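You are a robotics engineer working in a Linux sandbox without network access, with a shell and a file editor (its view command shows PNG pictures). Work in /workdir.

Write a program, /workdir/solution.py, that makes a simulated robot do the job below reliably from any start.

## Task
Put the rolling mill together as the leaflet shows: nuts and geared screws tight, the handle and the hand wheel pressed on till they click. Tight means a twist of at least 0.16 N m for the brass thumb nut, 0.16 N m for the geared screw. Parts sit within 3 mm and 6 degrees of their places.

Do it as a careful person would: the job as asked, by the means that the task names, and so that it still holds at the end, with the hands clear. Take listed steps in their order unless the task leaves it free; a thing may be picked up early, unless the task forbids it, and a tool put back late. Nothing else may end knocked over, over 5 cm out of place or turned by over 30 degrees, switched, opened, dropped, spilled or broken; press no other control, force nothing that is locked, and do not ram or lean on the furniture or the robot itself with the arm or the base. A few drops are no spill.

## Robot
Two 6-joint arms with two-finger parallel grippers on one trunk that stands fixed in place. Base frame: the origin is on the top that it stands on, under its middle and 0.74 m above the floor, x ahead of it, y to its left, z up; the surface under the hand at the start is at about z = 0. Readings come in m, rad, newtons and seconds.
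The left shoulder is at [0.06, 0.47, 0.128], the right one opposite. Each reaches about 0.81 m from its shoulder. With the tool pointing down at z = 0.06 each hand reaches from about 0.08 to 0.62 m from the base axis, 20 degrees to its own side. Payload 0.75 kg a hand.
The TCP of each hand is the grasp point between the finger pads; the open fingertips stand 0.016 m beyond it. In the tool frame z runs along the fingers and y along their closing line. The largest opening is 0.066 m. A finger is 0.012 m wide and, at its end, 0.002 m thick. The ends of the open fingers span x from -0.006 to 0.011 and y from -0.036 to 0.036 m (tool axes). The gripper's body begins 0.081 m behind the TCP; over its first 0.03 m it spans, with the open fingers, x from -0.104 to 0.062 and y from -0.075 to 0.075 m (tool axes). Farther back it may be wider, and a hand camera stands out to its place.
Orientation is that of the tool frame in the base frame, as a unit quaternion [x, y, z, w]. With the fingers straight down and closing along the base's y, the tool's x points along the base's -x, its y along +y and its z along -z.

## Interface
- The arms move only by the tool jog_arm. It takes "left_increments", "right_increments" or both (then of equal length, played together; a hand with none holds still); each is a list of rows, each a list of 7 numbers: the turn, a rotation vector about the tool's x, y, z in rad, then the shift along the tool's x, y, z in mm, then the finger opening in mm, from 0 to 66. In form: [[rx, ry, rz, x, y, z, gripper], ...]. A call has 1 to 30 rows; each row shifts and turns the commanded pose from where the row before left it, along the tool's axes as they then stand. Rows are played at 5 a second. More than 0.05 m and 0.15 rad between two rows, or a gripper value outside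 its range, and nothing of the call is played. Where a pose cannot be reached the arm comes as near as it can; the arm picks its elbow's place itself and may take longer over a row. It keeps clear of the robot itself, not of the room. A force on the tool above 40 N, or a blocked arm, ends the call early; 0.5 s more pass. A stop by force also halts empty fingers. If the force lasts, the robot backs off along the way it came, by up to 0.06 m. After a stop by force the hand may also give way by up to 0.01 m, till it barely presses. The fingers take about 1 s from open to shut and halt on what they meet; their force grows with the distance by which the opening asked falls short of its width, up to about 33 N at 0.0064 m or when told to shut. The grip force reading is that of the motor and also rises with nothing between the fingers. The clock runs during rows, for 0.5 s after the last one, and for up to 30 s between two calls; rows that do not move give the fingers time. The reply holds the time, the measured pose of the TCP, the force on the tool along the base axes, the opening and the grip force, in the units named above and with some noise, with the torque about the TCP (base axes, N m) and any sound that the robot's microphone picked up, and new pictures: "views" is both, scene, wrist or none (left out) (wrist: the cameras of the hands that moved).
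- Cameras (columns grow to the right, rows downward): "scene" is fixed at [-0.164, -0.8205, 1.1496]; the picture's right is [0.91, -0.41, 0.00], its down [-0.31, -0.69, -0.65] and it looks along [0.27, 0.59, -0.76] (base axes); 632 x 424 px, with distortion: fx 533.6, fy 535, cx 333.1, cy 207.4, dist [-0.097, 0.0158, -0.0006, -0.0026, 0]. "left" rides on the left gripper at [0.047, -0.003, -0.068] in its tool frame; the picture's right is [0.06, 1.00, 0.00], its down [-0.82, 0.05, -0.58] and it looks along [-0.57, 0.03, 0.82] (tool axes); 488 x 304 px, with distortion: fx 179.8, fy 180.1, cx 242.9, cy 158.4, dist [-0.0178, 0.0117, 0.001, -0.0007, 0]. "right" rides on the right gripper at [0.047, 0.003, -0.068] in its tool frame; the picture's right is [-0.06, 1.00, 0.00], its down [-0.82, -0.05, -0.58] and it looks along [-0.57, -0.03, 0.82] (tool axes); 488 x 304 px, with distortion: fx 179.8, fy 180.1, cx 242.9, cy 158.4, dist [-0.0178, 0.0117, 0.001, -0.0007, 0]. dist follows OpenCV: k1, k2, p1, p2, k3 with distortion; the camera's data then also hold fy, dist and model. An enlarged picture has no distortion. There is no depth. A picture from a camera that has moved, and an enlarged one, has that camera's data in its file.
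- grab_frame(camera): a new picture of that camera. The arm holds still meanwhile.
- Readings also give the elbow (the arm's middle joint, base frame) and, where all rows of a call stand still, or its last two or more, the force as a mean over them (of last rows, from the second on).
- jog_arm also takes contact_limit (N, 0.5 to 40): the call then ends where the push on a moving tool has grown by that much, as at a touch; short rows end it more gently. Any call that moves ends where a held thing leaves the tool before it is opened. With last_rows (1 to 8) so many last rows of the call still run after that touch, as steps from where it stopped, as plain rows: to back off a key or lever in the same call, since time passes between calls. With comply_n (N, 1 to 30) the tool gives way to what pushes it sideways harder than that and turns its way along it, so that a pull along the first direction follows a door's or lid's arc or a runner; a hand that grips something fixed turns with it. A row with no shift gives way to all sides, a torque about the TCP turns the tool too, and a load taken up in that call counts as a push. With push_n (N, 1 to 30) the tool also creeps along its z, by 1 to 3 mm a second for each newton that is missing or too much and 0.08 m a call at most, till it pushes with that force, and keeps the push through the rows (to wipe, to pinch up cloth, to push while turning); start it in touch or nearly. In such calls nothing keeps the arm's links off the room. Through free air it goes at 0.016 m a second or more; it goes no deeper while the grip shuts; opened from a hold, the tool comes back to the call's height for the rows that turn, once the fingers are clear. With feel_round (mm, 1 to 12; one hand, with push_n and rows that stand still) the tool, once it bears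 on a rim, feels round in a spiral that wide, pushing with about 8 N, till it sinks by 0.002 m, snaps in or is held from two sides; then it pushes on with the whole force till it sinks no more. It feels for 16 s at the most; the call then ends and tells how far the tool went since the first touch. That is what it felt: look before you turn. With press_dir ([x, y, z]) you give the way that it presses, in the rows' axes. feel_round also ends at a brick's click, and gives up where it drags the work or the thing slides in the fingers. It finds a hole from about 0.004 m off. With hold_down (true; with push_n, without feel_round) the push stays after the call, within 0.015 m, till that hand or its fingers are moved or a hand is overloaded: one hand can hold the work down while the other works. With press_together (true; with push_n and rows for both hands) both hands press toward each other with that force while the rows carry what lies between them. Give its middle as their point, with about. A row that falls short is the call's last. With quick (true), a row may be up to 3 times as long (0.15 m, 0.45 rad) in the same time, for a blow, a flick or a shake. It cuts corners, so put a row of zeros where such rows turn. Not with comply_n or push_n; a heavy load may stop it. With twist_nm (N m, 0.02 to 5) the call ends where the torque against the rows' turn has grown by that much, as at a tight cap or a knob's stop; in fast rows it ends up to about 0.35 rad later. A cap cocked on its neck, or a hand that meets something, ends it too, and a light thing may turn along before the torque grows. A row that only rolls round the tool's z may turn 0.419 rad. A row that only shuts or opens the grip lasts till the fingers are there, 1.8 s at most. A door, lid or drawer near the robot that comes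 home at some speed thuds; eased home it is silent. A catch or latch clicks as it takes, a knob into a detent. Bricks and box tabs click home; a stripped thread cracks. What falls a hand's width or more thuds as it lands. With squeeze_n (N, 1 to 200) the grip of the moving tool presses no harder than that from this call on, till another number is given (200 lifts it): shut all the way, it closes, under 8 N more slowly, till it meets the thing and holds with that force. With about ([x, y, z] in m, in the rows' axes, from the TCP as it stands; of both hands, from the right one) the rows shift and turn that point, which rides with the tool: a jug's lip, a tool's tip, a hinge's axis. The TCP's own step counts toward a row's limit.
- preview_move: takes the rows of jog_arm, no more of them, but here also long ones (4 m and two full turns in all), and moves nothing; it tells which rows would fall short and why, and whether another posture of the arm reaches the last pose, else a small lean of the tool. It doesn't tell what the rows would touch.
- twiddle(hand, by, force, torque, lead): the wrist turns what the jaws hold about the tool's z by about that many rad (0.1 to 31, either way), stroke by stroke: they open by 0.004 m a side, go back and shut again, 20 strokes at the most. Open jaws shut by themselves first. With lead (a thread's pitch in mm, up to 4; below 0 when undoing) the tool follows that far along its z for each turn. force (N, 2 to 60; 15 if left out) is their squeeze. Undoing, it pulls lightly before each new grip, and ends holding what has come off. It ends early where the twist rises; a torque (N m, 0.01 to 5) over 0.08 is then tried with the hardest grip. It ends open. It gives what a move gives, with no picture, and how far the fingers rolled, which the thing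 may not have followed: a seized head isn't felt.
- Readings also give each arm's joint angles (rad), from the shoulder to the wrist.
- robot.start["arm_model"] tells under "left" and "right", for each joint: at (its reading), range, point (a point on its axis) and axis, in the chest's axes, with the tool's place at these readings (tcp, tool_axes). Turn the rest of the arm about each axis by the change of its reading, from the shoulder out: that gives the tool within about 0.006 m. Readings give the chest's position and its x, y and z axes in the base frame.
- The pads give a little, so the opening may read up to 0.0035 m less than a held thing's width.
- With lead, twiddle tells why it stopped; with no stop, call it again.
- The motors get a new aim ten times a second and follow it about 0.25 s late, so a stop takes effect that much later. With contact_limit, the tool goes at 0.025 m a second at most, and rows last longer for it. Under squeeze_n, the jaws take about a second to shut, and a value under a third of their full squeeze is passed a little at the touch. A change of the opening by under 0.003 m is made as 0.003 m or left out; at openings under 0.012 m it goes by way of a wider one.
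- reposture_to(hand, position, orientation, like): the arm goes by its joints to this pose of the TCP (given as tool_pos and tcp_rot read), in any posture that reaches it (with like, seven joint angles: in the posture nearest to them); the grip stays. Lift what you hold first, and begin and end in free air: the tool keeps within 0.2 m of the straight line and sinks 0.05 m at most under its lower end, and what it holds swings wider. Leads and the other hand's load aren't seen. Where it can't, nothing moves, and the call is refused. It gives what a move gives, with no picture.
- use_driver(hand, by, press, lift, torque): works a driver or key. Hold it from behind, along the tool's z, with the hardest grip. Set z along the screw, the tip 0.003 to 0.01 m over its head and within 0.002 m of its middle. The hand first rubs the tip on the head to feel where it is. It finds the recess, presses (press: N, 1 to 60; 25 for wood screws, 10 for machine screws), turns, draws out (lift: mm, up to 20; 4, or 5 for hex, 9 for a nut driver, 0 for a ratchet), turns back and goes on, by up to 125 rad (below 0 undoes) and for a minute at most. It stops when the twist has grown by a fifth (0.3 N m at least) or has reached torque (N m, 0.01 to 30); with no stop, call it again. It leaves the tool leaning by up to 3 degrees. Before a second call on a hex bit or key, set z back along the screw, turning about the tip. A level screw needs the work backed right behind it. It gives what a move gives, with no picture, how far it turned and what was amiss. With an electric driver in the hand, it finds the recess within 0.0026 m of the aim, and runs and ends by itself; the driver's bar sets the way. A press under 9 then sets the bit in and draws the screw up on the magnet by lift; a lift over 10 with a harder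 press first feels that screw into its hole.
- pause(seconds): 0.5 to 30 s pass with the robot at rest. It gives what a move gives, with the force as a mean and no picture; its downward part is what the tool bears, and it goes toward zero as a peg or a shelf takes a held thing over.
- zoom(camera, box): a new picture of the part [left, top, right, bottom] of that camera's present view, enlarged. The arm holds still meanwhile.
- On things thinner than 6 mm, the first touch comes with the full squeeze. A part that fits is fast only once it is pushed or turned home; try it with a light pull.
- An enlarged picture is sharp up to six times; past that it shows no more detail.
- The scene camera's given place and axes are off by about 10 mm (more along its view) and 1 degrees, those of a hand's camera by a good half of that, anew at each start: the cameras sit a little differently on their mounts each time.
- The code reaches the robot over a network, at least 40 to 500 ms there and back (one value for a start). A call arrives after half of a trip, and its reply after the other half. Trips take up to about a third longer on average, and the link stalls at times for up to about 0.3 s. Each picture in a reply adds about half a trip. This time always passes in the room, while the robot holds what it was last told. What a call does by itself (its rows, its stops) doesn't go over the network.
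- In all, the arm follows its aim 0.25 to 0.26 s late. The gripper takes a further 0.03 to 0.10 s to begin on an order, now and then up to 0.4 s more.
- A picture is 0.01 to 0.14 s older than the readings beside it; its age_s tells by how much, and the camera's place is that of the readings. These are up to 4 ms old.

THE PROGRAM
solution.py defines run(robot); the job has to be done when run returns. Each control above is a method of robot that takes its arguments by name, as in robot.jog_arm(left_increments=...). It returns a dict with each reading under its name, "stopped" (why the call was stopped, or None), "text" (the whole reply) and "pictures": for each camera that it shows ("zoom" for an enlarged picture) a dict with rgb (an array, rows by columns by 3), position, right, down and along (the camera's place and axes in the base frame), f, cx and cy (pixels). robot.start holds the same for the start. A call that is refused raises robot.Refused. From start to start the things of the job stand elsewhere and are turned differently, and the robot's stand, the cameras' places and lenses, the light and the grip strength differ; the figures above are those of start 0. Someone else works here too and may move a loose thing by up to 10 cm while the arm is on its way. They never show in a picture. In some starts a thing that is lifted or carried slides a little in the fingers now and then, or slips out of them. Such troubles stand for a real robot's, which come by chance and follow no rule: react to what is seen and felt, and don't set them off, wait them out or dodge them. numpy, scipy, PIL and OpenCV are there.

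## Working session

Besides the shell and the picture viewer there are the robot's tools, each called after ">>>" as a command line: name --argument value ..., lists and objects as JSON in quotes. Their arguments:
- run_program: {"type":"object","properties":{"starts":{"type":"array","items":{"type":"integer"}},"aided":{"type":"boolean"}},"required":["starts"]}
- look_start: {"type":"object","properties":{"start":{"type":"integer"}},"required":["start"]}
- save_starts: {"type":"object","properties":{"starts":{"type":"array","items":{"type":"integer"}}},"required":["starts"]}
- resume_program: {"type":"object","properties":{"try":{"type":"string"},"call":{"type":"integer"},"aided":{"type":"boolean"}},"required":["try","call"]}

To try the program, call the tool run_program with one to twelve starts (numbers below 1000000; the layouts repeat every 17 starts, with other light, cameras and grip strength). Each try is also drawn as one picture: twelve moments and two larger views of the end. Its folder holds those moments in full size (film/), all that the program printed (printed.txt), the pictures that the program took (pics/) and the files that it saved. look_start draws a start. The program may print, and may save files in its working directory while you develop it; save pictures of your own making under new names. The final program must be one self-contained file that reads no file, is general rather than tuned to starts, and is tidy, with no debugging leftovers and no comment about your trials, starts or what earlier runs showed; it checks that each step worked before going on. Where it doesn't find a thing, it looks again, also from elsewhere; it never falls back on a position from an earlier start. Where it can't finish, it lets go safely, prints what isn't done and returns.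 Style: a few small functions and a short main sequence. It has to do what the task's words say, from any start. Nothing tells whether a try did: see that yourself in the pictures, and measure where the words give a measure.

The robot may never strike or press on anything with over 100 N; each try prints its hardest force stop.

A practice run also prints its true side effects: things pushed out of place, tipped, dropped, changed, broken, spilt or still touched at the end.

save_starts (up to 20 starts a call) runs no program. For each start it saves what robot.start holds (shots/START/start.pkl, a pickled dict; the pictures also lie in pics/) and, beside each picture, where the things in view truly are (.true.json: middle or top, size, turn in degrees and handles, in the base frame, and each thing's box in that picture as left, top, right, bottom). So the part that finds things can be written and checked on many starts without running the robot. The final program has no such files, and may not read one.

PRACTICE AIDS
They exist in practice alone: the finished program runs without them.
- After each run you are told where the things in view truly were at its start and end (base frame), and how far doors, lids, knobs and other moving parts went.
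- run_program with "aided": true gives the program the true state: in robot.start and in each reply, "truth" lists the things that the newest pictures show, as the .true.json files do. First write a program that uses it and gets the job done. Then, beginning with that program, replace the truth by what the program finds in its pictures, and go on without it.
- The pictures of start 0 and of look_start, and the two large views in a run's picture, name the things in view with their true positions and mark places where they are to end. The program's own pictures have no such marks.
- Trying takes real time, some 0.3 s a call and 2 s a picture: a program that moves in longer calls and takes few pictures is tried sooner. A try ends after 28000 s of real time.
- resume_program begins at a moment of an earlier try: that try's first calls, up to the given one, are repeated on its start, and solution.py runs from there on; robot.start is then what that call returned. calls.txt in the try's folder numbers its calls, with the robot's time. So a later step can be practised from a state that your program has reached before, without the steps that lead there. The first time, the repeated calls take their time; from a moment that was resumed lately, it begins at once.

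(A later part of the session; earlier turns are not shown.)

```bash
cd /workdir/dev; ls; wc -l *.py | tail -50; cat mk.sh
```

```text
arm.py
bw.py
cal1.pkl
cal1.py
cal2.py
calib.py
crop.py
devlib.py
dry.py
e1.py
e2.py
e3.py
e4.py
e5.py
e6.py
e7.py
ed.py
explore_lib.py
fr1.py
geom.py
grasp.py
harness.py
head.py
jg.py
kin.py
kin2.py
kinds.py
kinem.py
lib.py
logger.py
lv.py
m_blocks.py
m_board.py
m_cog.py
m_cog2.py
m_fing.py
m_frame.py
m_han.py
m_leaf.py
m_rest.py
meas2.py
measure.py
mk.sh
mock.py
mos.py
o.sh
old
parts.py
plan.py
plot.py
sag.py
sag2.py
sag3.py
sag4.py
shape.py
showlog.py
sight.py
st1.py
st2.py
start.py
steps.py
stiff.py
stiff2.py
survey.py
sv.py
t1.py
t10.py
t11.py
t12.py
t13.py
t14.py
t15.py
t16.py
t17.py
t18.py
t19.py
t2.py
t3.py
t4.py
t5.py
t6.py
t7.py
t8.py
t9.py
tp.py
tp2.py
view.py
world.py
world0.pkl
world1.pkl
world10.pkl
world11.pkl
world12.pkl
world13.pkl
world14.pkl
world2.pkl
world3.pkl
world4.pkl
world5.pkl
world6.pkl
world7.pkl
world8.pkl
world9.pkl
x1.py
x2.py
x3.py
x4.py
x5.py
    56 measure.py
    23 mock.py
    18 mos.py
   199 parts.py
   431 plan.py
    13 plot.py
    20 sag.py
    24 sag2.py
    41 sag3.py
    29 sag4.py
   129 shape.py
    16 showlog.py
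    69 sight.py
    20 st1.py
    12 st2.py
   143 start.py
    39 steps.py
    26 stiff.py
    16 stiff2.py
   251 survey.py
     9 sv.py
    10 t1.py
    17 t10.py
    11 t11.py
    34 t12.py
    13 t13.py
    15 t14.py
    17 t15.py
    19 t16.py
     7 t17.py
    18 t18.py
    20 t19.py
    10 t2.py
    21 t3.py
    14 t4.py
    11 t5.py
    16 t6.py
    12 t7.py
    11 t8.py
    14 t9.py
    23 tp.py
    20 tp2.py
   149 view.py
   163 world.py
    81 x1.py
    21 x2.py
    23 x3.py
    10 x4.py
    21 x5.py
  4048 total
#!/bin/bash
# mk.sh experiment.py -> solution.py with the harness
cd /workdir/dev; cat head.py geom.py kinem.py shape.py view.py parts.py kinds.py arm.py calib.py survey.py sight.py grasp.py world.py steps.py start.py plan.py harness.py "$@" > ../solution.py
```

```bash
cd /workdir/dev; cat head.py geom.py kinem.py shape.py view.py
```

```text
import contextlib
import functools
import itertools

import cv2
import numpy as np
from scipy.spatial import ConvexHull
from scipy.spatial.transform import Rotation

# ---------------------------------------------------------------- poses (4 x 4 matrices, millimetres)

X, Y, Z = np.eye(3)


def pose(at=(0, 0, 0), turn=None):
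    T = np.eye(4)
    T[:3, 3] = at
    if turn is not None:
        T[:3, :3] = turn
    return T


def spin(axis, degrees):
    return pose(turn=Rotation.from_rotvec(np.radians(degrees) * np.asarray(axis, float)).as_matrix())


def shift(x=0.0, y=0.0, z=0.0):
    return pose((x, y, z))


def inv(T):
    return pose(-T[:3, :3].T @ T[:3, 3], T[:3, :3].T)


def apply(T, points):
    return np.asarray(points, float) @ T[:3, :3].T + T[:3, 3]


def nudge(step):
    """The pose of a step: a shift, then a rotation vector."""
    return pose(step[:3], cv2.Rodrigues(np.asarray(step[3:], float))[0])


def step_of(T):
    return np.r_[T[:3, 3], Rotation.from_matrix(T[:3, :3]).as_rotvec()]


def unit(v):
    v = np.asarray(v, float)
    return v / (np.linalg.norm(v, axis=-1, keepdims=True) + 1e-12)


def angle(a, b):
    return np.degrees(np.arccos(np.clip(unit(a) @ unit(b), -1, 1)))


# ---------------------------------------------------------------- the arms' kinematics

UPPER_ARM, FOREARM, HAND = np.array([59.55, 0, 300]), 300.0, 199.8
LOW = np.array([-3.0, -1.7, 0.2, -3.0, -1.8, -2.95])
HIGH = np.array([3.0, 1.2, 2.9, 3.0, 2.15, 2.95])


def turns(axis, angles):
    """Rotation matrices about the y axis (1) or the z axis (2)."""
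    R = np.zeros(np.shape(angles) + (3, 3))
    a, b = (axis + 1) % 3, (axis + 2) % 3
    R[..., axis, axis], R[..., a, a], R[..., b, b] = 1, np.cos(angles), np.cos(angles)
    R[..., b, a], R[..., a, b] = np.sin(angles), -np.sin(angles)
    return R


def shoulder(side):
    return np.array([60.0, 470.0 * side, 128.0])


def forward(q, side):
    """Tool poses and elbow places for joint angles; side is 1 for the left arm and -1 for the right."""
    q = np.moveaxis(np.asarray(q, float), -1, 0)
    upper = turns(2, -side * q[0]) @ turns(1, q[1])
    fore = upper @ turns(1, q[2])
    T = np.zeros(q.shape[1:] + (4, 4))
    T[..., :3, :3] = fore @ turns(2, -side * q[3]) @ turns(1, q[4]) @ turns(2, -side * q[5])
    elbow = shoulder(side) + upper @ UPPER_ARM
    T[..., :3, 3], T[..., 3, 3] = elbow + FOREARM * fore[..., 2] + HAND * T[..., :3, 2], 1
    return T, elbow


def backward(T, side):
    """Joint angles for tool poses (elbow up, wrist bent down), and how far the wrist is from the shoulder."""
    w = T[..., :3, 3] - HAND * T[..., :3, 2] - shoulder(side)
    upper, kink, far = np.linalg.norm(UPPER_ARM), np.arctan2(UPPER_ARM[0], UPPER_ARM[2]), np.linalg.norm(w, axis=-1)
    bend = np.arccos(np.clip((far ** 2 - upper ** 2 - FOREARM ** 2) / (2 * upper * FOREARM), -1, 1))
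    heading = np.arctan2(w[..., 1], w[..., 0])
    lean = np.arctan2(np.hypot(w[..., 0], w[..., 1]), w[..., 2]) - np.arctan2(FOREARM * np.sin(bend), upper + FOREARM * np.cos(bend))
    R = np.swapaxes(turns(2, heading) @ turns(1, lean + bend), -1, -2) @ T[..., :3, :3]
    return np.stack([-side * heading, lean - kink, bend + kink, -side * np.arctan2(R[..., 1, 2], R[..., 0, 2]),
                     np.arccos(np.clip(R[..., 2, 2], -1, 1)), -side * np.arctan2(R[..., 2, 1], -R[..., 2, 0])], -1), far


def jacobian(q, side):
    """The tool's step, in its own axes, for each radian of each joint."""
    T = forward(q + 1e-5 * np.vstack([np.zeros(6), np.eye(6)]), side)[0]
    D = inv(T[0]) @ T[1:]
    return np.c_[D[:, :3, 3], D[:, 2, 1], D[:, 0, 2], D[:, 1, 0]].T / 1e-5


# ---------------------------------------------------------------- shapes and their edges

class Shape:
    """A thing as convex solids, which hide what lies behind them, and the edges that a picture shows."""

    def __init__(self, pitch=1.5):
        self.pitch, self.solids, self.barrels, self.stack = pitch, [], [], ((), ())
        self.points, self.tangents = np.zeros((0, 3)), np.zeros((0, 3))

    def count(self, length):
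        return max(1, int(round(length / self.pitch)))

    def edge(self, points, tangents):
        self.points = np.vstack([self.points, points])
        self.tangents = np.vstack([self.tangents, np.broadcast_to(unit(tangents), points.shape)])

    def path(self, *corners):
        for a, b in zip(np.array(corners[:-1], float), np.array(corners[1:], float)):
            n = self.count(np.linalg.norm(b - a))
            self.edge(a + np.outer((np.arange(n) + 0.5) / n, b - a), b - a)

    def ring(self, centre, radius, axis=2, arc=(0, 360)):
        u, v = np.eye(3)[(axis + 1) % 3], np.eye(3)[(axis + 2) % 3]
        n = self.count(radius * np.radians(arc[1] - arc[0]))
        t = np.radians(arc[0] + (np.arange(n)[:, None] + 0.5) / n * (arc[1] - arc[0]))
        self.edge(centre + radius * (np.cos(t) * u + np.sin(t) * v), np.cos(t) * v - np.sin(t) * u)

    def box(self, x, y, z, edges=True):
        low, high = np.sort([x, y, z], axis=1).T
        self.solids.append(np.c_[np.vstack([np.eye(3), -np.eye(3)]), np.r_[-high, low]])
        for axis in range(3 if edges else 0):
            for a, b in itertools.product((low, high), repeat=2):
                ends = np.array([low, high], float)
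                ends[:, axis - 1], ends[:, axis - 2] = a[axis - 1], b[axis - 2]
                self.path(*ends)

    def rod(self, radius, span, axis=2, at=(0, 0, 0), edges=True):
        w, u, v = np.roll(np.eye(3), -axis, axis=0)
        a, b = (np.array(at) + w * s for s in sorted(span))
        t = np.arange(12)[:, None] * np.pi / 6
        sides = np.cos(t) * u + np.sin(t) * v
        self.solids.append(np.vstack([np.c_[sides, -sides @ a - 0.96 * radius], [*w, -w @ b], [*-w, w @ a]]))
        if edges:
            self.ring(a, radius, axis)
            self.ring(b, radius, axis)
            n = self.count(abs(span[1] - span[0]))
            self.barrels.append((a + np.outer((np.arange(n) + 0.5) / n, b - a), w, radius))

    def hull(self, corners):
        self.solids.append(np.unique(ConvexHull(corners).equations.round(5), axis=0))

    def skin(self):
        """Points all over the shape's edges and round sides."""
        sides = [line[::2] + a * radius * u for line, w, radius in self.barrels for a in (-1, 1) for u in np.linalg.svd(w[None])[2][1:]]
        points = np.vstack([self.points, *sides])
        return points[np.unique(np.round(points / 3), axis=0, return_index=True)[1]]

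    def bounds(self):
        return np.array([self.skin.min(0), self.skin.max(0)])

    def ball(self):
        """The middle and the radius of a ball round the shape."""
        middle = self.bounds.mean(0)
        return middle, np.linalg.norm(self.skin - middle, axis=1).max()

    def add(self, other, T):
        """Take in another shape that stands at the pose T."""
        self.solids += [planes @ inv(T) for planes in other.solids]
        self.barrels += [(apply(T, line), T[:3, :3] @ w, r) for line, w, r in other.barrels]
        self.edge(apply(T, other.points), other.tangents @ T[:3, :3].T)
        return self

    def stacked(self):
        """All planes of all solids, and the row at which each solid begins."""
        if len(self.stack[1]) != len(self.solids):
            self.stack = np.vstack(self.solids).astype(np.float32), np.cumsum([0] + [len(s) for s in self.solids[:-1]])
        return self.stack

    def depth(self, points):
        """How far the points lie inside the shape (below zero: outside)."""
        planes, starts = self.stacked()
        return -np.maximum.reduceat(planes[:, :3] @ points.T.astype(np.float32) + planes[:, 3:], starts).min(0)

    def gap(self, other, T, most=30.0):
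        """About how far another shape, standing at T, is from this one; below zero where they overlap."""
        ways = ((self, other, T), (other, self, inv(T)))
        for a, b, where in ways:
            middle = apply(where, b.ball[0])
            if np.linalg.norm(middle - np.clip(middle, *a.bounds)) > b.ball[1] + most:
                return most
        for a, b, where in ways:
            points = apply(where, b.skin)
            points = points[((points > a.bounds[0] - most - 2) & (points < a.bounds[1] + most + 2)).all(1)]
            if len(points):
                most = min(most, -float(a.depth(points).max()))
        return most

    def hides(self, points, eye):
        """Which of the points the shape hides from the eye."""
        planes, starts = self.stacked()
        near = points.astype(np.float32) @ planes[:, :3].T + planes[:, 3] + np.float32(0.08)
        fall = near - (planes[:, :3] @ eye + planes[:, 3]).astype(np.float32)
        cross = near / np.where(np.abs(fall) < 1e-6, np.float32(1e-6), fall)
        enter = np.maximum.reduceat(np.where(fall > -1e-6, cross, np.float32(0)), starts, axis=1)
        leave = np.minimum.reduceat(np.where(fall > -1e-6, np.float32(1), cross), starts, axis=1)
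        return (np.maximum(enter, 0) < np.minimum(leave, 1)).any(1)

    def drop_seams(self):
        """Forget the edges along which two solids meet flush."""
        u = unit(np.cross(self.tangents, np.where(np.abs(self.tangents[:, 2:]) > 0.9, X, Z)))
        v = np.cross(self.tangents, u)
        inside = sum(self.depth(self.points + 0.2 * (a * u + b * v)) > 0 for a in (-1, 1) for b in (-1, 1))
        self.points, self.tangents = self.points[inside % 2 == 1], self.tangents[inside % 2 == 1]

    def outline(self, eye):
        """All edge points and their directions, with the outlines of round bodies as seen from the eye."""
        points, tangents = [self.points], [self.tangents]
        for line, w, radius in self.barrels:
            out = eye - line[0] - w * ((eye - line[0]) @ w)
            c = radius / max(np.linalg.norm(out), 1e-6)
            for side in ((-1, 1) if c < 0.9 else ()):
                points.append(line + radius * (c * unit(out) + side * np.sqrt(1 - c * c) * np.cross(w, unit(out))))
                tangents.append(np.tile(w, (len(line), 1)))
        return np.vstack(points), np.vstack(tangents)


# ---------------------------------------------------------------- pictures, and shapes fitted to them

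class View:
    """A picture without distortion. Poses called `seen` lead from a thing's axes to the camera's."""

    def __init__(self, picture, arm=None):
        rgb, self.f = picture['rgb'], float(picture['f'])
        self.centre = np.array([picture['cx'], picture['cy']], float)
        if arm:
            self.arm, self.q, self.width = arm, arm.q, arm.width
        self.rgb, self.size = rgb, np.array(rgb.shape[1::-1])
        self.tone = cv2.GaussianBlur(np.sqrt(rgb.astype(np.float32) + 6) * 16, (0, 0), 0.7)
        self.maps = {}

    @staticmethod
    def any():
        """A blank picture of a hand's camera, to tell what it would show."""
        view = View(dict(rgb=np.zeros((1, 1, 3)), f=180, cx=243, cy=158))
        view.size = np.array([488, 304])
        return view

    def grain(self):
        """How much the tone rises from pixel to pixel where the picture shows nothing."""
        return np.median(np.linalg.norm(self.tone[2::3, ::3] - self.tone[:-2:3, ::3], axis=2)) / 2

    def project(self, points):
        return self.centre + self.f * points[..., :2] / np.maximum(points[..., 2:], 1.0)

    @property
    def camera(self):
        return forward(self.q + self.arm.errors[:6], self.arm.side)[0] @ self.arm.mount

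    def blockers(self, things):
        """The fingers and these things, as (shape, seen)."""
        back = inv(self.camera)
        return [(jaw_shape(self.width), inv(self.arm.mount))] + [(thing.kind.shape, back @ thing.pose) for thing in things]

    def shows(self, points, margin=3):
        pixels = self.project(points)
        return (points[..., 2] > 10) & (pixels > margin).all(-1) & (pixels < self.size - 1 - margin).all(-1)

    def edges(self, shape, seen, others=(), most=600):
        """The shape's edge points that are in sight; others are (shape, seen) of things that may hide it."""
        eye = inv(seen)[:3, 3]
        points, tangents = shape.outline(eye)
        keep = np.flatnonzero(self.shows(apply(seen, points)))
        keep = keep[np.linspace(0, len(keep) - 1, min(len(keep), 2 * most)).astype(int)]
        keep = keep[np.abs((unit(points[keep] - eye) * tangents[keep]).sum(1)) < 0.985]
        for other, where in [(shape, seen), *others]:
            if len(keep) and other.solids:
                nearer = points[keep] + unit(eye - points[keep]) * (0 if other is shape else 3.5)
                keep = keep[~other.hides(apply(inv(where) @ seen, nearer), inv(where)[:3, 3])]
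        return points[keep], tangents[keep]

    def trace(self, points, tangents, seen):
        """Pixels of edge points, and the normals of the edges in the picture."""
        pixels = self.project(apply(seen, points))
        along = unit(self.project(apply(seen, points + 0.1 * tangents)) - pixels)
        return pixels, along[:, ::-1] * [-1, 1]

    def colours(self, shape, poses, others, n=21):
        """The logs of red, green and blue at points in and round a thing, and for each of its poses which of them it covers."""
        pixels = self.project(apply(poses[0], shape.skin))
        pixels = pixels.min(0) + np.ptp(pixels, axis=0) * (np.indices((n, n)).reshape(2, -1).T / (n - 1) - 0.15) / 0.7
        rays = unit(np.c_[(pixels - self.centre) / self.f, np.ones(len(pixels))])
        shown, before = self.shows(2000 * rays), rays * (np.linalg.norm(apply(poses[0], shape.ball[0])) - shape.ball[1] / 2)
        for other, where in others:
            shown &= ~other.hides(apply(inv(where), before), inv(where)[:3, 3])
        covers = [shape.hides(apply(inv(seen), 2000 * rays), inv(seen)[:3, 3])[shown] for seen in poses]
        return np.log(self.rgb[tuple(pixels[shown].astype(int).T[::-1])] + 10.0).T, covers

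    def has_colour(self, kind, seen, others=()):
        """Whether the outline of a thing is filled with the colour of its kind, set against what lies round it."""
        if kind.colour is None or not self.shows(apply(seen, kind.shape.ball[0]), -20):
            return kind.colour is None
        logs, (inside,) = self.colours(kind.shape, [seen], others)
        if min(inside.sum(), (~inside).sum()) < 15:
            return False
        (r, g, b), around = logs[:, inside], logs[:, ~inside]
        (cool, warm), red = np.percentile(r - b, (25, 60)), np.median(r - g)
        warmer, lighter = warm - np.median(around[0] - around[2]), np.median(g) - np.median(around[1])
        return {'brass': red < 0.65 and (warm > 0.55 and warmer > 0.2 or np.median(r) > 5.5), 'red': red > 0.55, 'blue': warm < -0.1,
                'black': cool < 0.42 and lighter < -0.1, 'steel': cool < 0.3 and lighter > -0.6}[kind.colour]

    def edge_maps(self, scale, floor=2.0):
        """For each of eight directions, how clearly an edge runs that way near each pixel of a smaller copy."""
        if scale not in self.maps:
            small = cv2.resize(self.tone, None, fx=1 / scale, fy=1 / scale, interpolation=cv2.INTER_AREA)
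            gx, gy = cv2.Sobel(small, -1, 1, 0) / 8, cv2.Sobel(small, -1, 0, 1) / 8
            xx, yy, xy = (gx * gx).sum(2), (gy * gy).sum(2), (gx * gy).sum(2)
            power, way = xx + yy, np.arctan2(2 * xy, xx - yy) / 2
            clear = power / (power + 0.5 * cv2.blur(power, (7, 7)) + 4 * np.median(power) + floor)
            maps = [(clear * np.cos(way - k * np.pi / 8) ** 12).astype(np.float32) for k in range(8)]
            self.maps[scale] = np.array([cv2.GaussianBlur(cv2.dilate(m, np.ones((2, 2))), (0, 0), 0.8) for m in maps])
        return self.maps[scale]

    def slide(self, points, tangents, seen, reach, scale):
        """Slide the edges over the picture by up to `reach` pixels: the best score and the pose that gives it."""
        maps, r = self.edge_maps(scale), int(np.ceil(reach / scale))
        if (scale, r) not in self.maps:
            self.maps[scale, r] = np.pad(maps, ((0, 0), (r, r), (r, r)), constant_values=0.15)
        pixels, normals = self.trace(points, tangents, seen)
        ways = np.round(np.arctan2(normals[:, 1], normals[:, 0]) * 8 / np.pi).astype(int) % 8
        cells = np.clip(np.round((pixels + 0.5) / scale).astype(int), 0, np.array(maps.shape[:0:-1]) - 1)
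        windows = np.lib.stride_tricks.sliding_window_view(self.maps[scale, r], (2 * r + 1, 2 * r + 1), (1, 2))
        score = windows[ways, cells[:, 1], cells[:, 0]].mean(0)
        row, column = np.unravel_index(score.argmax(), score.shape)
        middle = apply(seen, points.mean(0))
        moved = middle + np.array([column - r, row - r, 0]) * scale * middle[2] / self.f
        return score.max(), nudge(np.r_[0, 0, 0, np.cross(unit(middle), unit(moved))]) @ seen

    def crossings(self, pixels, normals, reach):
        """Along each normal: the places of the colour steps within reach, and their strengths."""
        s = np.arange(-reach - 2, reach + 3, dtype=np.float32)
        along = normals[:, ::-1] * [1, -1]
        profile = 0
        for t in (-1.5, 0, 1.5):
            grid = ((pixels + t * along)[:, None] + s[:, None] * normals[:, None]).astype(np.float32)
            profile = profile + cv2.remap(self.tone, grid[..., 0], grid[..., 1], cv2.INTER_LINEAR, borderMode=cv2.BORDER_REPLICATE) / 3
        rise = np.linalg.norm(profile[:, 2:] - profile[:, :-2], axis=2) / 2
        a, b, c = rise[:, :-2], rise[:, 1:-1], rise[:, 2:]
        floor = 1.0 + 2.0 * min(np.median(rise), 2.5 * self.grain)
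        strength = np.where((b > a) & (b >= c), b * b / (b * b + floor ** 2 + 0.1 * b.max(1, keepdims=True) ** 2), 0)
        return s[2:-2] + np.clip(0.5 * (a - c) / np.minimum(a - 2 * b + c, -1e-6), -0.5, 0.5), strength

    def fit(self, shape, seen, spread, others=(), reaches=(8, 4, 2.5), prior=None):
        """Pull the shape's edges onto the picture's. `spread` is the covariance of the prior, as a step in the
        shape's axes. Gives the pose, the information that the picture adds and the share of edges that were met."""
        prior, stiff = seen if prior is None else prior, np.linalg.inv(spread)
        for reach in reaches:
            points, tangents = self.edges(shape, seen, others)
            if len(points) < 12:
                return seen, np.zeros((6, 6)), 0.0
            pixels, normals = self.trace(points, tangents, seen)
            places, strength = self.crossings(pixels, normals, int(np.ceil(reach)) + 1)
            for width in np.geomspace(reach * 0.6, max(reach * 0.25, 0.7), 4):
                inside = apply(seen, points)
                gaps = places - ((self.project(inside) - pixels) * normals).sum(1, keepdims=True)
                votes = strength / (1 + (gaps / width) ** 2) ** 2
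                pick = np.arange(len(points)), votes.argmax(1)
                slope = np.c_[normals, -(normals * inside[:, :2]).sum(1) / inside[:, 2]] * self.f / inside[:, 2:] @ seen[:3, :3]
                J = np.c_[slope, np.cross(points, slope)]
                weights = votes[pick] * min(1, 40 / len(points)) / max(0.7, 0.15 * self.f / inside[:, 2].mean()) ** 2
                info = J.T * weights @ J
                seen = seen @ nudge(np.linalg.solve(info + stiff, J.T * weights @ gaps[pick] - stiff @ step_of(inv(prior) @ seen)))
        return seen, info, float(np.mean((strength * (np.abs(gaps) < max(1.2, 0.3 * self.f / inside[:, 2].mean()))).max(1) > 0.35))
```

```bash
cd /workdir/dev; cat parts.py kinds.py arm.py
```

```text
# ---------------------------------------------------------------- the parts, each in the mill's axes with its foot at z = 0

BOARD, NEAREST_WALL = 9.0, 580.0


def keys_shape():
    """What tells one end of the frame from the other: the feed table's socket and the guard's pins."""
    s = Shape(2.0)
    for a in (-1, 1):
        s.box((a * 8.9, a * 12.4), (-54.6, -29.8), (14, 27.7))
        s.box((-8.9, 8.9), (a * 8.9 - 42.2, a * 12.4 - 42.2), (14, 27.7))
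    s.drop_seams()
    for a in (-1, 1):
        s.rod(2.6, (14, 26.8), at=(-75, a * 31.2, 0))
    return s


def frame_shape():
    s = Shape(2.0)
    s.box((-94.7, 94.7), (-54.7, 54.7), (6.3, 14))
    for a in (-1, 1):
        s.box((a * 39.6, a * 56.4), (-17.4, 17.4), (14, 33.6))
        s.box((a * 39.6, a * 56.4), (17.4, 34.6), (14, 117.6))
        s.box((a * 39.6, a * 56.4), (-17.4, -34.6), (14, 117.6))
    s.drop_seams()
    for a in (-1, 1):
        s.rod(2.95, (117.6, 145.3), at=(a * 48, a * 26, 0))
        s.rod(2.9, (117.6, 131.5), at=(a * 48, -a * 26, 0))
    return s.add(keys_shape(), np.eye(4))


def block_shape(height, groove_below, groove_above):
    s = Shape()
    s.box((-14.6, 14.6), (-16.4, 16.4), (7.6 * groove_below, height - 7.6 * groove_above), edges=False)
    for a in (-1, 1):
        s.box((-14.6, 14.6), (a * 7.6, a * 16.4), (0, height), edges=False)
        half = [(-14.6, 22), (-9.65, 22), (-9.65, 16.4), (9.65, 16.4), (9.65, 22), (14.6, 22)]
        for z, groove, arc in ((0, groove_below, (0, 180)), (height, groove_above, (180, 360))):
            s.path(*[(x, a * y, z) for x, y in [(-14.6, 7.6 * groove), *half, (14.6, 7.6 * groove)]])
            if groove:
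                s.path((-14.6, a * 7.6, z), (14.6, a * 7.6, z))
                s.ring(np.array([a * 14.6, 0, z]), 7.6, 0, arc)
        for x, y in half:
            s.path((x, a * y, 0), (x, a * y, height))
        for b in (-1, 1):
            s.box((b * 9.65, b * 14.6), (a * 7.6, a * 22), (0, height), edges=False)
    return s


def guard_shape():
    s = Shape(2.0)
    s.box((-9.5, -7), (-22, 22), (0, 97))
    s.box((-7, 9.5), (-19.5, 19.5), (94.5, 97))
    for a in (-1, 1):
        s.box((-7, 9.5), (a * 19.5, a * 22), (0, 97))
        s.box((-9.5, 9.5), (a * 22, a * 40), (0, 2))
    s.drop_seams()
    for a in (-1, 1):
        s.ring(np.array([0, a * 31.2, 2]), 3.8)
    return s


def table_shape():
    s = Shape()
    s.box((-8, 8), (-8, 8), (0, 55))
    s.box((-26.8, 26.8), (-22, 22), (55, 59))
    for a in (-1, 1):
        s.box((a * 24, a * 26.8), (-22, 22), (59, 66))
    s.drop_seams()
    return s


def bridge_shape():
    s = Shape(2.0)
    s.box((-62, 62), (-37, 37), (0, 9.7))
    s.rod(8.05, (9.7, 31.7))
    s.rod(5, (31.7, 40.6))
    for a in (-1, 1):
        for y, radius in ((-26, 3.45), (0, 5.3), (26, 3.45)):
            s.ring(np.array([a * 48, y, 9.7]), radius)
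    return s


def round_shape(*rods, hole=0.0, cog=None, pitch=1.0):
    """Rods (radius, from, to) along z, with a hole through them; cog is (teeth, root, tip, from, to)."""
    s = Shape(pitch)
    for radius, *span in rods:
        s.rod(radius, span)
    if cog:
        s.teeth, root, tip, *span = cog
        s.rod(root, span, edges=False)
        t = (np.arange(s.teeth)[:, None] + [-0.38, -0.13, 0.13, 0.38]).ravel() * 2 * np.pi / s.teeth
        r = np.tile([root, tip, tip, root], s.teeth)
        for level in span:
            corners = np.c_[r * np.cos(t), r * np.sin(t), np.full(len(t), level)]
            s.path(*corners, corners[0])
    for level in (s.points[:, 2].min(), s.points[:, 2].max()) if hole else ():
        s.ring(Z * level, hole)
    return s


def roller_shape(*ends):
    return round_shape((16.6, -76.7, -65.6), (7, -65.6, -32), (16, -32, 32), *ends, pitch=1.5)


def handle_shape():
    s = round_shape((8.5, 0, 25.5))
    s.ring(np.zeros(3), 4.2)
    for a in (-1, 1):
        s.rod(5.9, (a * 6, a * 35.8), 0, at=(0, 0, 19))
    return s


def board_shape(*boxes):
    s = Shape(3.0)
    s.box((-135, 135), (-135, 135), (0, BOARD))
    for x, y, top in boxes:
        s.box(x, y, (BOARD, top))
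    return s


def leaflet_shape():
    s, up = Shape(4.0), np.array([0.497, 0, 0.868])
    s.hull([up * h + [x, y, 2] for h in (0, 320) for x in (0, 5) for y in (-212, 212)])
    s.box((5, 170), (-212, 212), (0, 4), edges=False)
    for line in ([(-212, 320), (-212, 0), (212, 0), (212, 320), (-212, 320)], [(-207, 95), (207, 95)],
                 *[[(y, 8), (y, 92)] for y in (-67, 69, 135.5)]):
        s.path(*[up * h + [0, y, 2] for y, h in line])
    return s


def robot_shape():
    """The trunk and the feet of both arms."""
    s = Shape(6.0)
    s.rod(56, (0, 45))
    s.rod(32, (45, 260))
    for y in (-470, 470):
        s.rod(105, (0, 20), at=(60, y, 0))
        s.rod(63, (20, 80), at=(60, y, 0))
        s.rod(42, (80, 170), at=(60, y, 0))
    return s


def wall_shape():
    s = Shape(60.0)
    s.box((-200, 900), (0, 60), (0, 800))
    return s


def unseen_shape():
    """The space that may be taken before the table has been looked over."""
    s = Shape(25.0)
    s.box((100, 700), (-620, 620), (0, 110))
    s.box((190, 420), (-150, 200), (0, 150))
    s.box((500, 700), (-300, 330), (0, 280))
    return s


@functools.lru_cache(None)
def finger_shape(opening, edges=True):
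    """Both fingers in the tool's axes, with the edges that the hand's camera sees against the background."""
    s = Shape(1.0)
    for a in (-1, 1):
        def corner(h, near, outer):
            y = opening / 2 + (1.64 + 0.451 * min(h, 50) if outer else 0.1 * h - 0.08)
            return np.array([9.0 + 0.2 * h if near else -0.93 - 0.356 * h, a * y, 16 - h])
        s.hull([corner(h, near, outer) for h in (0, 50, 66) for near in (0, 1) for outer in (0, 1)])
        if edges:
            s.path(corner(34, 0, 0), corner(0, 0, 0), corner(0, 1, 0))
            s.path(corner(0, 1, 1), corner(30, 1, 1))
    return s


@functools.lru_cache(None)
def jaw_shape(opening):
    """What the hand hides from its camera: the fingers and their knuckles."""
    s = Shape().add(finger_shape(opening, edges=False), np.eye(4))
    for a in (-1, 1):
        s.box((-25, 22), (a * (opening / 2 + 4), a * (opening / 2 + 45)), (-81, -42), edges=False)
    return s


@functools.lru_cache(None)
def hand_shape(opening):
    """The whole hand in the tool's axes, for keeping it clear of things."""
    s = Shape(3.0)
    s.solids = list(finger_shape(opening, edges=False).solids)
    for a in (-1, 1):
        s.box((-25, 25), (a * (opening / 2 + 6), a * (opening / 2 + 25)), (-81, -50))
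        for x, y in itertools.product(((-1, -0.356), (9, 0.2)), ((0, 0.1), (1.7, 0.451))):
            s.path(*[(x[0] + x[1] * h, a * (opening / 2 + y[0] + y[1] * min(h, 50)), 16 - h) for h in (-1.5, 50, 66)])
    s.pitch = 7.0
    s.box((-25, 25), (-75, 75), (-111, -72))
    s.box((-104, -25), (-22, 22), (-140, -92))
    s.box((35, 62), (-13, 13), (-111, -55))
    s.box((-32, 32), (-38, 38), (-230, -111))
    return s


# ---------------------------------------------------------------- the kinds of things

class Kind:
    """`turn` is the turn about z, in degrees, that leaves it looking the same (0: any), `downs` are the directions
    in which it may rest on a top, the usual one first, and `rough` is its look from afar."""

    def __init__(self, name, shape, colour, turn, downs=(-Z,), count=1, look=None, flips=False):
        self.name, self.shape, self.colour, self.turn, self.count = name, shape, colour, turn, count
        self.look, self.rough, self.flips = look or shape, shape, flips
        self.phases = np.arange(-1, 2) * 120 / look.teeth if look else (0,)
        self.rests = [self.grounded(down) for down in downs]

    def grounded(self, down):
        """The pose in which the thing stands on z = 0 with this direction down and its middle over the origin."""
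        T = pose(turn=Rotation.align_vectors([-Z], [down])[0].as_matrix())
        return shift(*-apply(T, self.shape.ball[0])[:2], -apply(T, self.shape.points)[:, 2].min()) @ T

    def leanings(self):
        """Rests about 15 degrees apart, in all directions that look different."""
        return [self.grounded(spin(Z, turn)[:3, :3] @ spin(Y, tilt)[:3, :3] @ -Z) for tilt in range(0, 91 if self.flips else 181, 15)
                for turn in np.linspace(0, self.turn, max(1, round(self.turn / 17 * np.sin(np.radians(tilt)))), endpoint=False)]

    def headings(self, rest, step):
        """The turns about the vertical that look different in this rest."""
        upright, level = abs(rest[2, 2]) > 0.999, abs(rest[2, 2]) < 0.01
        return np.arange(0, (self.turn or step) if upright else 180 if level and self.flips else 360, step)


class Thing:
    def __init__(self, kind, where):
        self.kind, self.pose, self.seat, self.grip = kind, where, None, None
        self.share, self.evidence, self.sure = 0.0, -np.inf, False

    @property
    def middle(self):
        return apply(self.pose, self.kind.shape.ball[0])


FRAME = Kind('frame', frame_shape(), 'blue', 360)
ROBOT = Kind('robot', robot_shape(), 'black', 360)
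WALL = Kind('wall', wall_shape(), None, 360)
UNSEEN = Kind('unseen', unseen_shape(), None, 360)
LEAFLET = Kind('leaflet', leaflet_shape(), None, 360)
SHORT = Kind('short bearing', block_shape(22, False, True), 'brass', 180, (-Z, X, Y, Z), 2)
TALL = Kind('tall bearing', block_shape(35, True, True), 'brass', 180, (-Z, X, Y), 2, flips=True)
BLACK = Kind('pressure block', block_shape(18, True, False), 'black', 180, (-Z, X, Y, Z), 2)
PLAIN = Kind('plain roller', roller_shape((7, 32, 70), (4.9, 70, 88.5)), 'steel', 0, (X,))
GROOVED = Kind('grooved roller', roller_shape((7, 32, 64)), 'steel', 0, (X,))
TABLE = Kind('feed table', table_shape(), 'steel', 180, (-Z, (0, 0.97, -0.25), (0.95, 0, -0.32), Z))
GUARD = Kind('gear guard', guard_shape(), 'brass', 360, (-Z, X, -X))
BRIDGE = Kind('bridge', bridge_shape(), 'red', 180)
WASHER = Kind('washer', round_shape((8.8, 0, 2), hole=3.9), 'steel', 0, count=2, flips=True)
NUT = Kind('thumb nut', round_shape((8, 0, 3), (10.8, 3, 14), hole=3.1), 'brass', 0, (-Z, X, Z), 2)
SCREW = Kind('geared screw', round_shape((4.9, 0, 20), (7.9, 20, 40.5), (23.4, 40.5, 52)), 'black', 0, (-Z, (0.91, 0, -0.42), Z), 2,
             round_shape((4.9, 0.8, 20), (7.9, 20, 40.8), cog=(24, 22.2, 24.5, 40.8, 51.8)))
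GEAR = Kind('brass gear', round_shape((23.4, 0, 12), (8.9, 12, 20), (4, 20, 30)), 'brass', 0, (-Z, (0.7, 0, 0.72)),
            look=round_shape((8.85, 11.8, 20), (3.95, 20, 29), cog=(24, 22.2, 24.5, 0.8, 11.8)))
HANDLE = Kind('handle', handle_shape(), 'black', 180, (Y, -Z, Z))
WHEEL = Kind('hand wheel', round_shape((9.5, 0, 10.3), (28, 10.3, 21.6), hole=5.3), 'black', 0, (X, Z, (0.48, 0, -0.88)),
             look=round_shape((9.5, 0, 10.3), hole=5.3, cog=(18, 27.3, 28.7, 10.3, 21.6)))
PARTS = (SHORT, PLAIN, TALL, GROOVED, BLACK, TABLE, GUARD, BRIDGE, WASHER, NUT, SCREW, GEAR, HANDLE, WHEEL)


def twins(kind):
    """The kinds that look like this one from afar."""
    return (SHORT, TALL) if kind in (SHORT, TALL) else (kind,)


ROLLER_BOARD = Kind('roller board', board_shape(*[((x + a * 7, x + a * 14.2), (y - 5.7, y + 5.7), 32) for x in (39, 101)
                                                  for y in (-48, 48) for a in (-1, 1)]), None, 360)
PARTS_BOARD = Kind('parts board', board_shape(
    ((-124.8, -49.8), (11.6, 19), 16.8), ((-88.5, -81.5), (-38.2, -31.2), 17), ((-14, 14), (-15, 110.4), 30.6),
    ((76, 101), (-100.7, -75.5), 23), ((-111.5, -61.3), (-107.7, -102.3), 16.5), ((-111.5, -61.3), (-90, -84.6), 16.5)), None, 360)

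# where the boards' holders may carry a part
HOLDERS = [(ROLLER_BOARD, PLAIN, shift(39, 0, 32) @ spin(X, 90)), (ROLLER_BOARD, GROOVED, shift(101, 0, 32) @ spin(X, 90)),
           (PARTS_BOARD, WASHER, shift(-108.4, 15.3, 16.8)), (PARTS_BOARD, WASHER, shift(-66.2, 15.3, 16.8)),
           (PARTS_BOARD, SCREW, shift(0, 7.2, 11.5)), (PARTS_BOARD, SCREW, shift(0, 88.4, 11.5)),
           (PARTS_BOARD, HANDLE, shift(-85, -34.7, 9)), *[(PARTS_BOARD, TABLE, shift(88.5, -88, 9) @ spin(Z, turn)) for turn in (0, 90)],
           (PARTS_BOARD, WHEEL, shift(-86.4, -80.2, 37.3) @ spin(X, 90))]
for board in (ROLLER_BOARD, PARTS_BOARD):
    board.look = board.rough = Shape().add(board.shape, np.eye(4))
    for holder, part, place in HOLDERS:
        if holder is board and part in (PLAIN, GROOVED, WASHER, WHEEL):
            board.rough.add(part.rough, place)


# ---------------------------------------------------------------- moving an arm

MOUNTS = {1: nudge(np.r_[47, -3, -68, np.radians([-28.05, -26.41, 83.61])]),
          -1: nudge(np.r_[47, 3, -68, np.radians([-26.82, -28.51, 90.24])])}
DOWN = pose(turn=np.diag([-1.0, 1.0, -1.0]))
STRETCH, OPEN = 597.0, 66.0
HAND_CORNERS = np.array([[x, y, z, 1] for x, z, reach in ((-104, -92, 22), (62, -55, 13), (-25, -81, 75), (25, -81, 75), (0, -260, 45))
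                         for y in (-reach, reach)], float)


class Mishap(Exception):
    """Something did not go as planned."""


class Slip(Mishap):
    """A part has left the fingers."""


class Arm:
    """One arm. `q` are the joint readings, `errors` its joint offsets and the step that its camera is off by, `slack` how
    far the command leads the joints, `hold` the width of what is held and `rear` the room behind the shoulder."""

    def __init__(self, robot, name):
        self.robot, self.name, self.side = robot, name, 1 if name == 'left' else -1
        self.errors, self.slack, self.opening, self.parked = np.zeros(12), np.zeros(6), OPEN, False
        self.held, self.hold, self.rear, self.bumps, self.clicked = None, 0.0, 200.0, 0, False
        self.note(robot.start)

    def note(self, reply):
        """Take in the readings of a reply; the tool's pose is read more finely than the joints are."""
        get = lambda key: np.array(reply[f'{self.name}_{key}'], float)
        q = get('joint angles')[[0, 1, 3, 4, 5, 6]]
        read = pose(1000 * get('tool_pos'), Rotation.from_quat(get('tcp_rot')).as_matrix())
        weight = np.array([12, 12, 12, 1500, 1500, 1500.0])
        J = weight[:, None] * jacobian(q, self.side)
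        self.q = q + np.linalg.solve(J.T @ J + 1000 ** 2 * np.eye(6), J.T @ (weight * step_of(inv(forward(q, self.side)[0]) @ read)))
        self.force, self.width, self.reply = get('ft_force'), 1000 * float(get('grip_width')), reply
        self.twist = -get('wrist_torque') @ read[:3, 2]
        self.clicked |= any(sound in str(reply.get('heard')) for sound in ('snap', 'click'))
        return reply

    @property
    def tool(self):
        return forward(self.q + self.errors[:6], self.side)[0]

    @property
    def mount(self):
        return MOUNTS[self.side] @ nudge(self.errors[6:])

    @property
    def camera(self):
        return self.tool @ self.mount

    def joints(self, T):
        return backward(T, self.side)[0] - self.errors[:6]

    def reaches(self, T):
        """Whether the arm can take these poses, clear of its limits and without leaning far out backwards."""
        q, far = backward(T, self.side)
        q = q - self.errors[:6]
        behind = -300 * np.sin(q[..., 1])
        return ((q > LOW) & (q < HIGH)).all(-1) & (far < STRETCH) & (q[..., 4] > 0.25) & (np.abs(q[..., 0]) < 2.0) & \
            (np.abs(q[..., 3]) < 2.0) & (behind * np.sin(q[..., 0]) < self.rear) & (behind < 200)

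    def effort(self, T):
        """A cost of these poses: for leaning, for stretching and for twisting the wrist."""
        q, far = backward(T, self.side)
        cost = (np.arccos(np.clip(-T[..., 2, 2], -1, 1)) / 0.6) ** 2 + (np.maximum(far - 570, 0) / 25) ** 2 + (q[..., 5] / 2.6) ** 4
        return np.where(self.reaches(T), cost + 0.3 * q[..., 3] ** 2, np.inf)

    def eased(self, T):
        """The pose, leaned about the tool point in the arm's own plane as little as it takes to reach it."""
        across = np.cross(Z, unit((T[:3, 3] - shoulder(self.side)) * [1, 1, 0]))
        leans = np.array(sorted(np.arange(-60, 61, 3), key=abs))
        poses = np.tile(T, (len(leans), 1, 1))
        poses[:, :3, :3] = Rotation.from_rotvec(np.outer(np.radians(leans), across)).as_matrix() @ T[:3, :3]
        return poses[self.reaches(poses).argmax()]

    def softness(self, q):
        """How far each joint sags at q, and how far its friction lets it rest from its command."""
        T, elbow = forward(q, self.side)
        wrist = T[:3, 3] - HAND * T[:3, 2] - shoulder(self.side)
        wrist, elbow = np.array([wrist, elbow - shoulder(self.side)]) @ unit(wrist * [1, 1, 0]) / 1000
        return np.array([[0, 34 * wrist + 22 * elbow, 30 * (wrist - elbow), 0, 0, 0], [2.3, 1 + 27 * wrist, 7, 2.2, 3, 3]]) / 1000

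    def aim(self, q):
        """The command under which the soft joints rest at q."""
        return forward(q + self.slack - self.softness(q)[0], self.side)[0]

    def rows(self, path):
        rows, last, aim = [], self.q, self.aim(self.q)
        for q in path:
            band = self.softness(q)[1]
            self.slack = np.clip(self.slack + 10 * (q - last), -band, band)
            step = step_of(inv(aim) @ self.aim(q))
            parts = int(max(np.linalg.norm(step[:3]) / 48, np.linalg.norm(step[3:]) / 0.145)) + 1
            for k in range(parts):
                back = nudge(step * k / parts)[:3, :3].T
                rows.append([*step[3:] / parts, *back @ step[:3] / parts])
            last, aim = q, self.aim(q)
        return rows

    def jog(self, rows, **options):
        """Play rows of turns and shifts; whether one of the options stopped them."""
        rows = [[float(v) for v in row] + [float(np.clip(self.opening, 0, OPEN))] for row in rows]
        for first in range(0, len(rows), 30):
            stopped = self.note(self.robot.jog_arm(**{self.name + '_increments': rows[first:first + 30]}, **options))['stopped']
            if stopped or {'push_n', 'comply_n'} & set(options):
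                self.slack = np.zeros(6)
            if self.held and self.width < self.hold - 4:
                raise Slip(f'the {self.held.kind.name} slipped out of the fingers')
            if stopped and not {'contact_limit', 'push_n', 'twist_nm', 'comply_n'} & set(options):
                self.bumps += 1
                raise Mishap(f'the {self.name} arm was stopped: {stopped}')
            if stopped:
                return True
        return False

    def follow(self, path, touching=False, **options):
        """Go through these joint angles. Where the arm rests short of them in free air, its sag was misjudged."""
        stopped = self.jog(self.rows(path) + [np.zeros(6)], **options)
        if not stopped:
            band = np.inf if touching else self.softness(self.q)[1]
            self.slack = np.clip(self.slack + path[-1] - self.q, -band, band)
        return stopped

    def line(self, goal, pace=25.0, start=None):
        """Joint angles, row by row, along a straight line that begins and ends gently."""
        start = self.tool if start is None else start
        turn = Rotation.from_matrix(start[:3, :3].T @ goal[:3, :3]).as_rotvec()
        n = int(max(np.linalg.norm(goal[:3, 3] - start[:3, 3]) / pace, np.linalg.norm(turn) / 0.1) * 1.4) + 2
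        return self.joints(np.array([pose(start[:3, 3] + s * (goal[:3, 3] - start[:3, 3]), start[:3, :3] @ cv2.Rodrigues(s * turn)[0])
                                     for s in gently(n)]))

    def go(self, goal, within=2.0, tries=2, pace=25.0, **options):
        """Move in a straight line, and again while the arm rests too far off; whether it was stopped."""
        for _ in range(tries):
            stopped = self.follow(self.line(goal, pace), **options)
            if stopped or self.off(goal) < within:
                break
        return stopped

    def off(self, goal):
        step = step_of(inv(goal) @ self.tool)
        return np.linalg.norm(step * [1, 1, 0.5, 40, 40, 40])

    def sweep(self, start, goal, pace=40.0):
        """Joint angles, row by row, with all joints turning evenly."""
        a, b = self.joints(start), self.joints(goal)
        n = int(max(np.abs((b - a)[:3]).max() * 450 / pace, np.abs(b - a).max() / 0.2, angle_between(start, goal) / 7.5) * 1.2) + 3
        return a + np.outer(gently(n), b - a)

    def play(self, rows, **options):
        """Play rows as they are, keeping track of how far the command leads the joints; whether they were stopped."""
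        command = functools.reduce(lambda T, row: T @ nudge(np.roll(row, 3)), rows, self.aim(self.q))
        stopped = self.jog(rows, **options)
        if not stopped:
            self.slack = backward(command, self.side)[0] + self.softness(self.q)[0] - self.q
        return stopped

    def grip(self, opening, rest=1, **options):
        self.opening = opening
        self.play([np.zeros(6)] * rest, **options)

    def roll(self, turn, pace, **options):
        """Turn the hand about its own axis, by at most `pace` rad a row; whether it was stopped."""
        n = int(abs(turn) / pace) + 1
        return self.play([[0, 0, turn / n, 0, 0, 0]] * n, **options)

    def push(self, force, way, rows=2, **options):
        """Press along a direction of the base frame."""
        self.jog([np.zeros(6)] * rows, push_n=force, press_dir=[float(v) for v in way @ self.tool[:3, :3]], **options)

    def relax(self):
        """Give way to whatever pushes the hand, so that it does not spring when it comes free."""
        self.jog([np.zeros(6)] * 4, comply_n=4)

    def zoom(self, box):
        """An enlarged picture of at least the box (left, top, right, bottom) in the camera's pixels."""
        half = np.clip(max(box[2] - box[0], (box[3] - box[1]) * 488 / 304) / 2, 41, 243) * np.array([1, 304 / 488])
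        middle = np.clip([(box[0] + box[2]) / 2, (box[1] + box[3]) / 2], half, [488, 304] - half)
        reply = self.robot.zoom(camera=self.name, box=[int(round(v)) for v in (*middle - half, *middle + half)])
        return View(reply['pictures']['zoom'], self)

    def zoom_on(self, points, margin=8):
        """An enlarged picture that holds these points, given in the camera's axes."""
        pixels = np.clip([243, 158] + 180 * points[:, :2] / np.maximum(points[:, 2:], 20), 0, [488, 304])
        return self.zoom([*pixels.min(0) - margin, *pixels.max(0) + margin])

    def fingers(self):
        """The fingers as a thing that may hide others from the camera."""
        return jaw_shape(self.width), inv(self.mount)


def gently(n):
    """n shares of a way, the last being 1, with small steps at both ends."""
    steps = np.minimum(np.minimum(np.arange(n) + 0.7, np.arange(n)[::-1] + 0.4), 2.5)
    return np.cumsum(steps) / steps.sum()


def angle_between(A, B):
    return np.degrees(np.linalg.norm(step_of(inv(A) @ B)[3:]))
```

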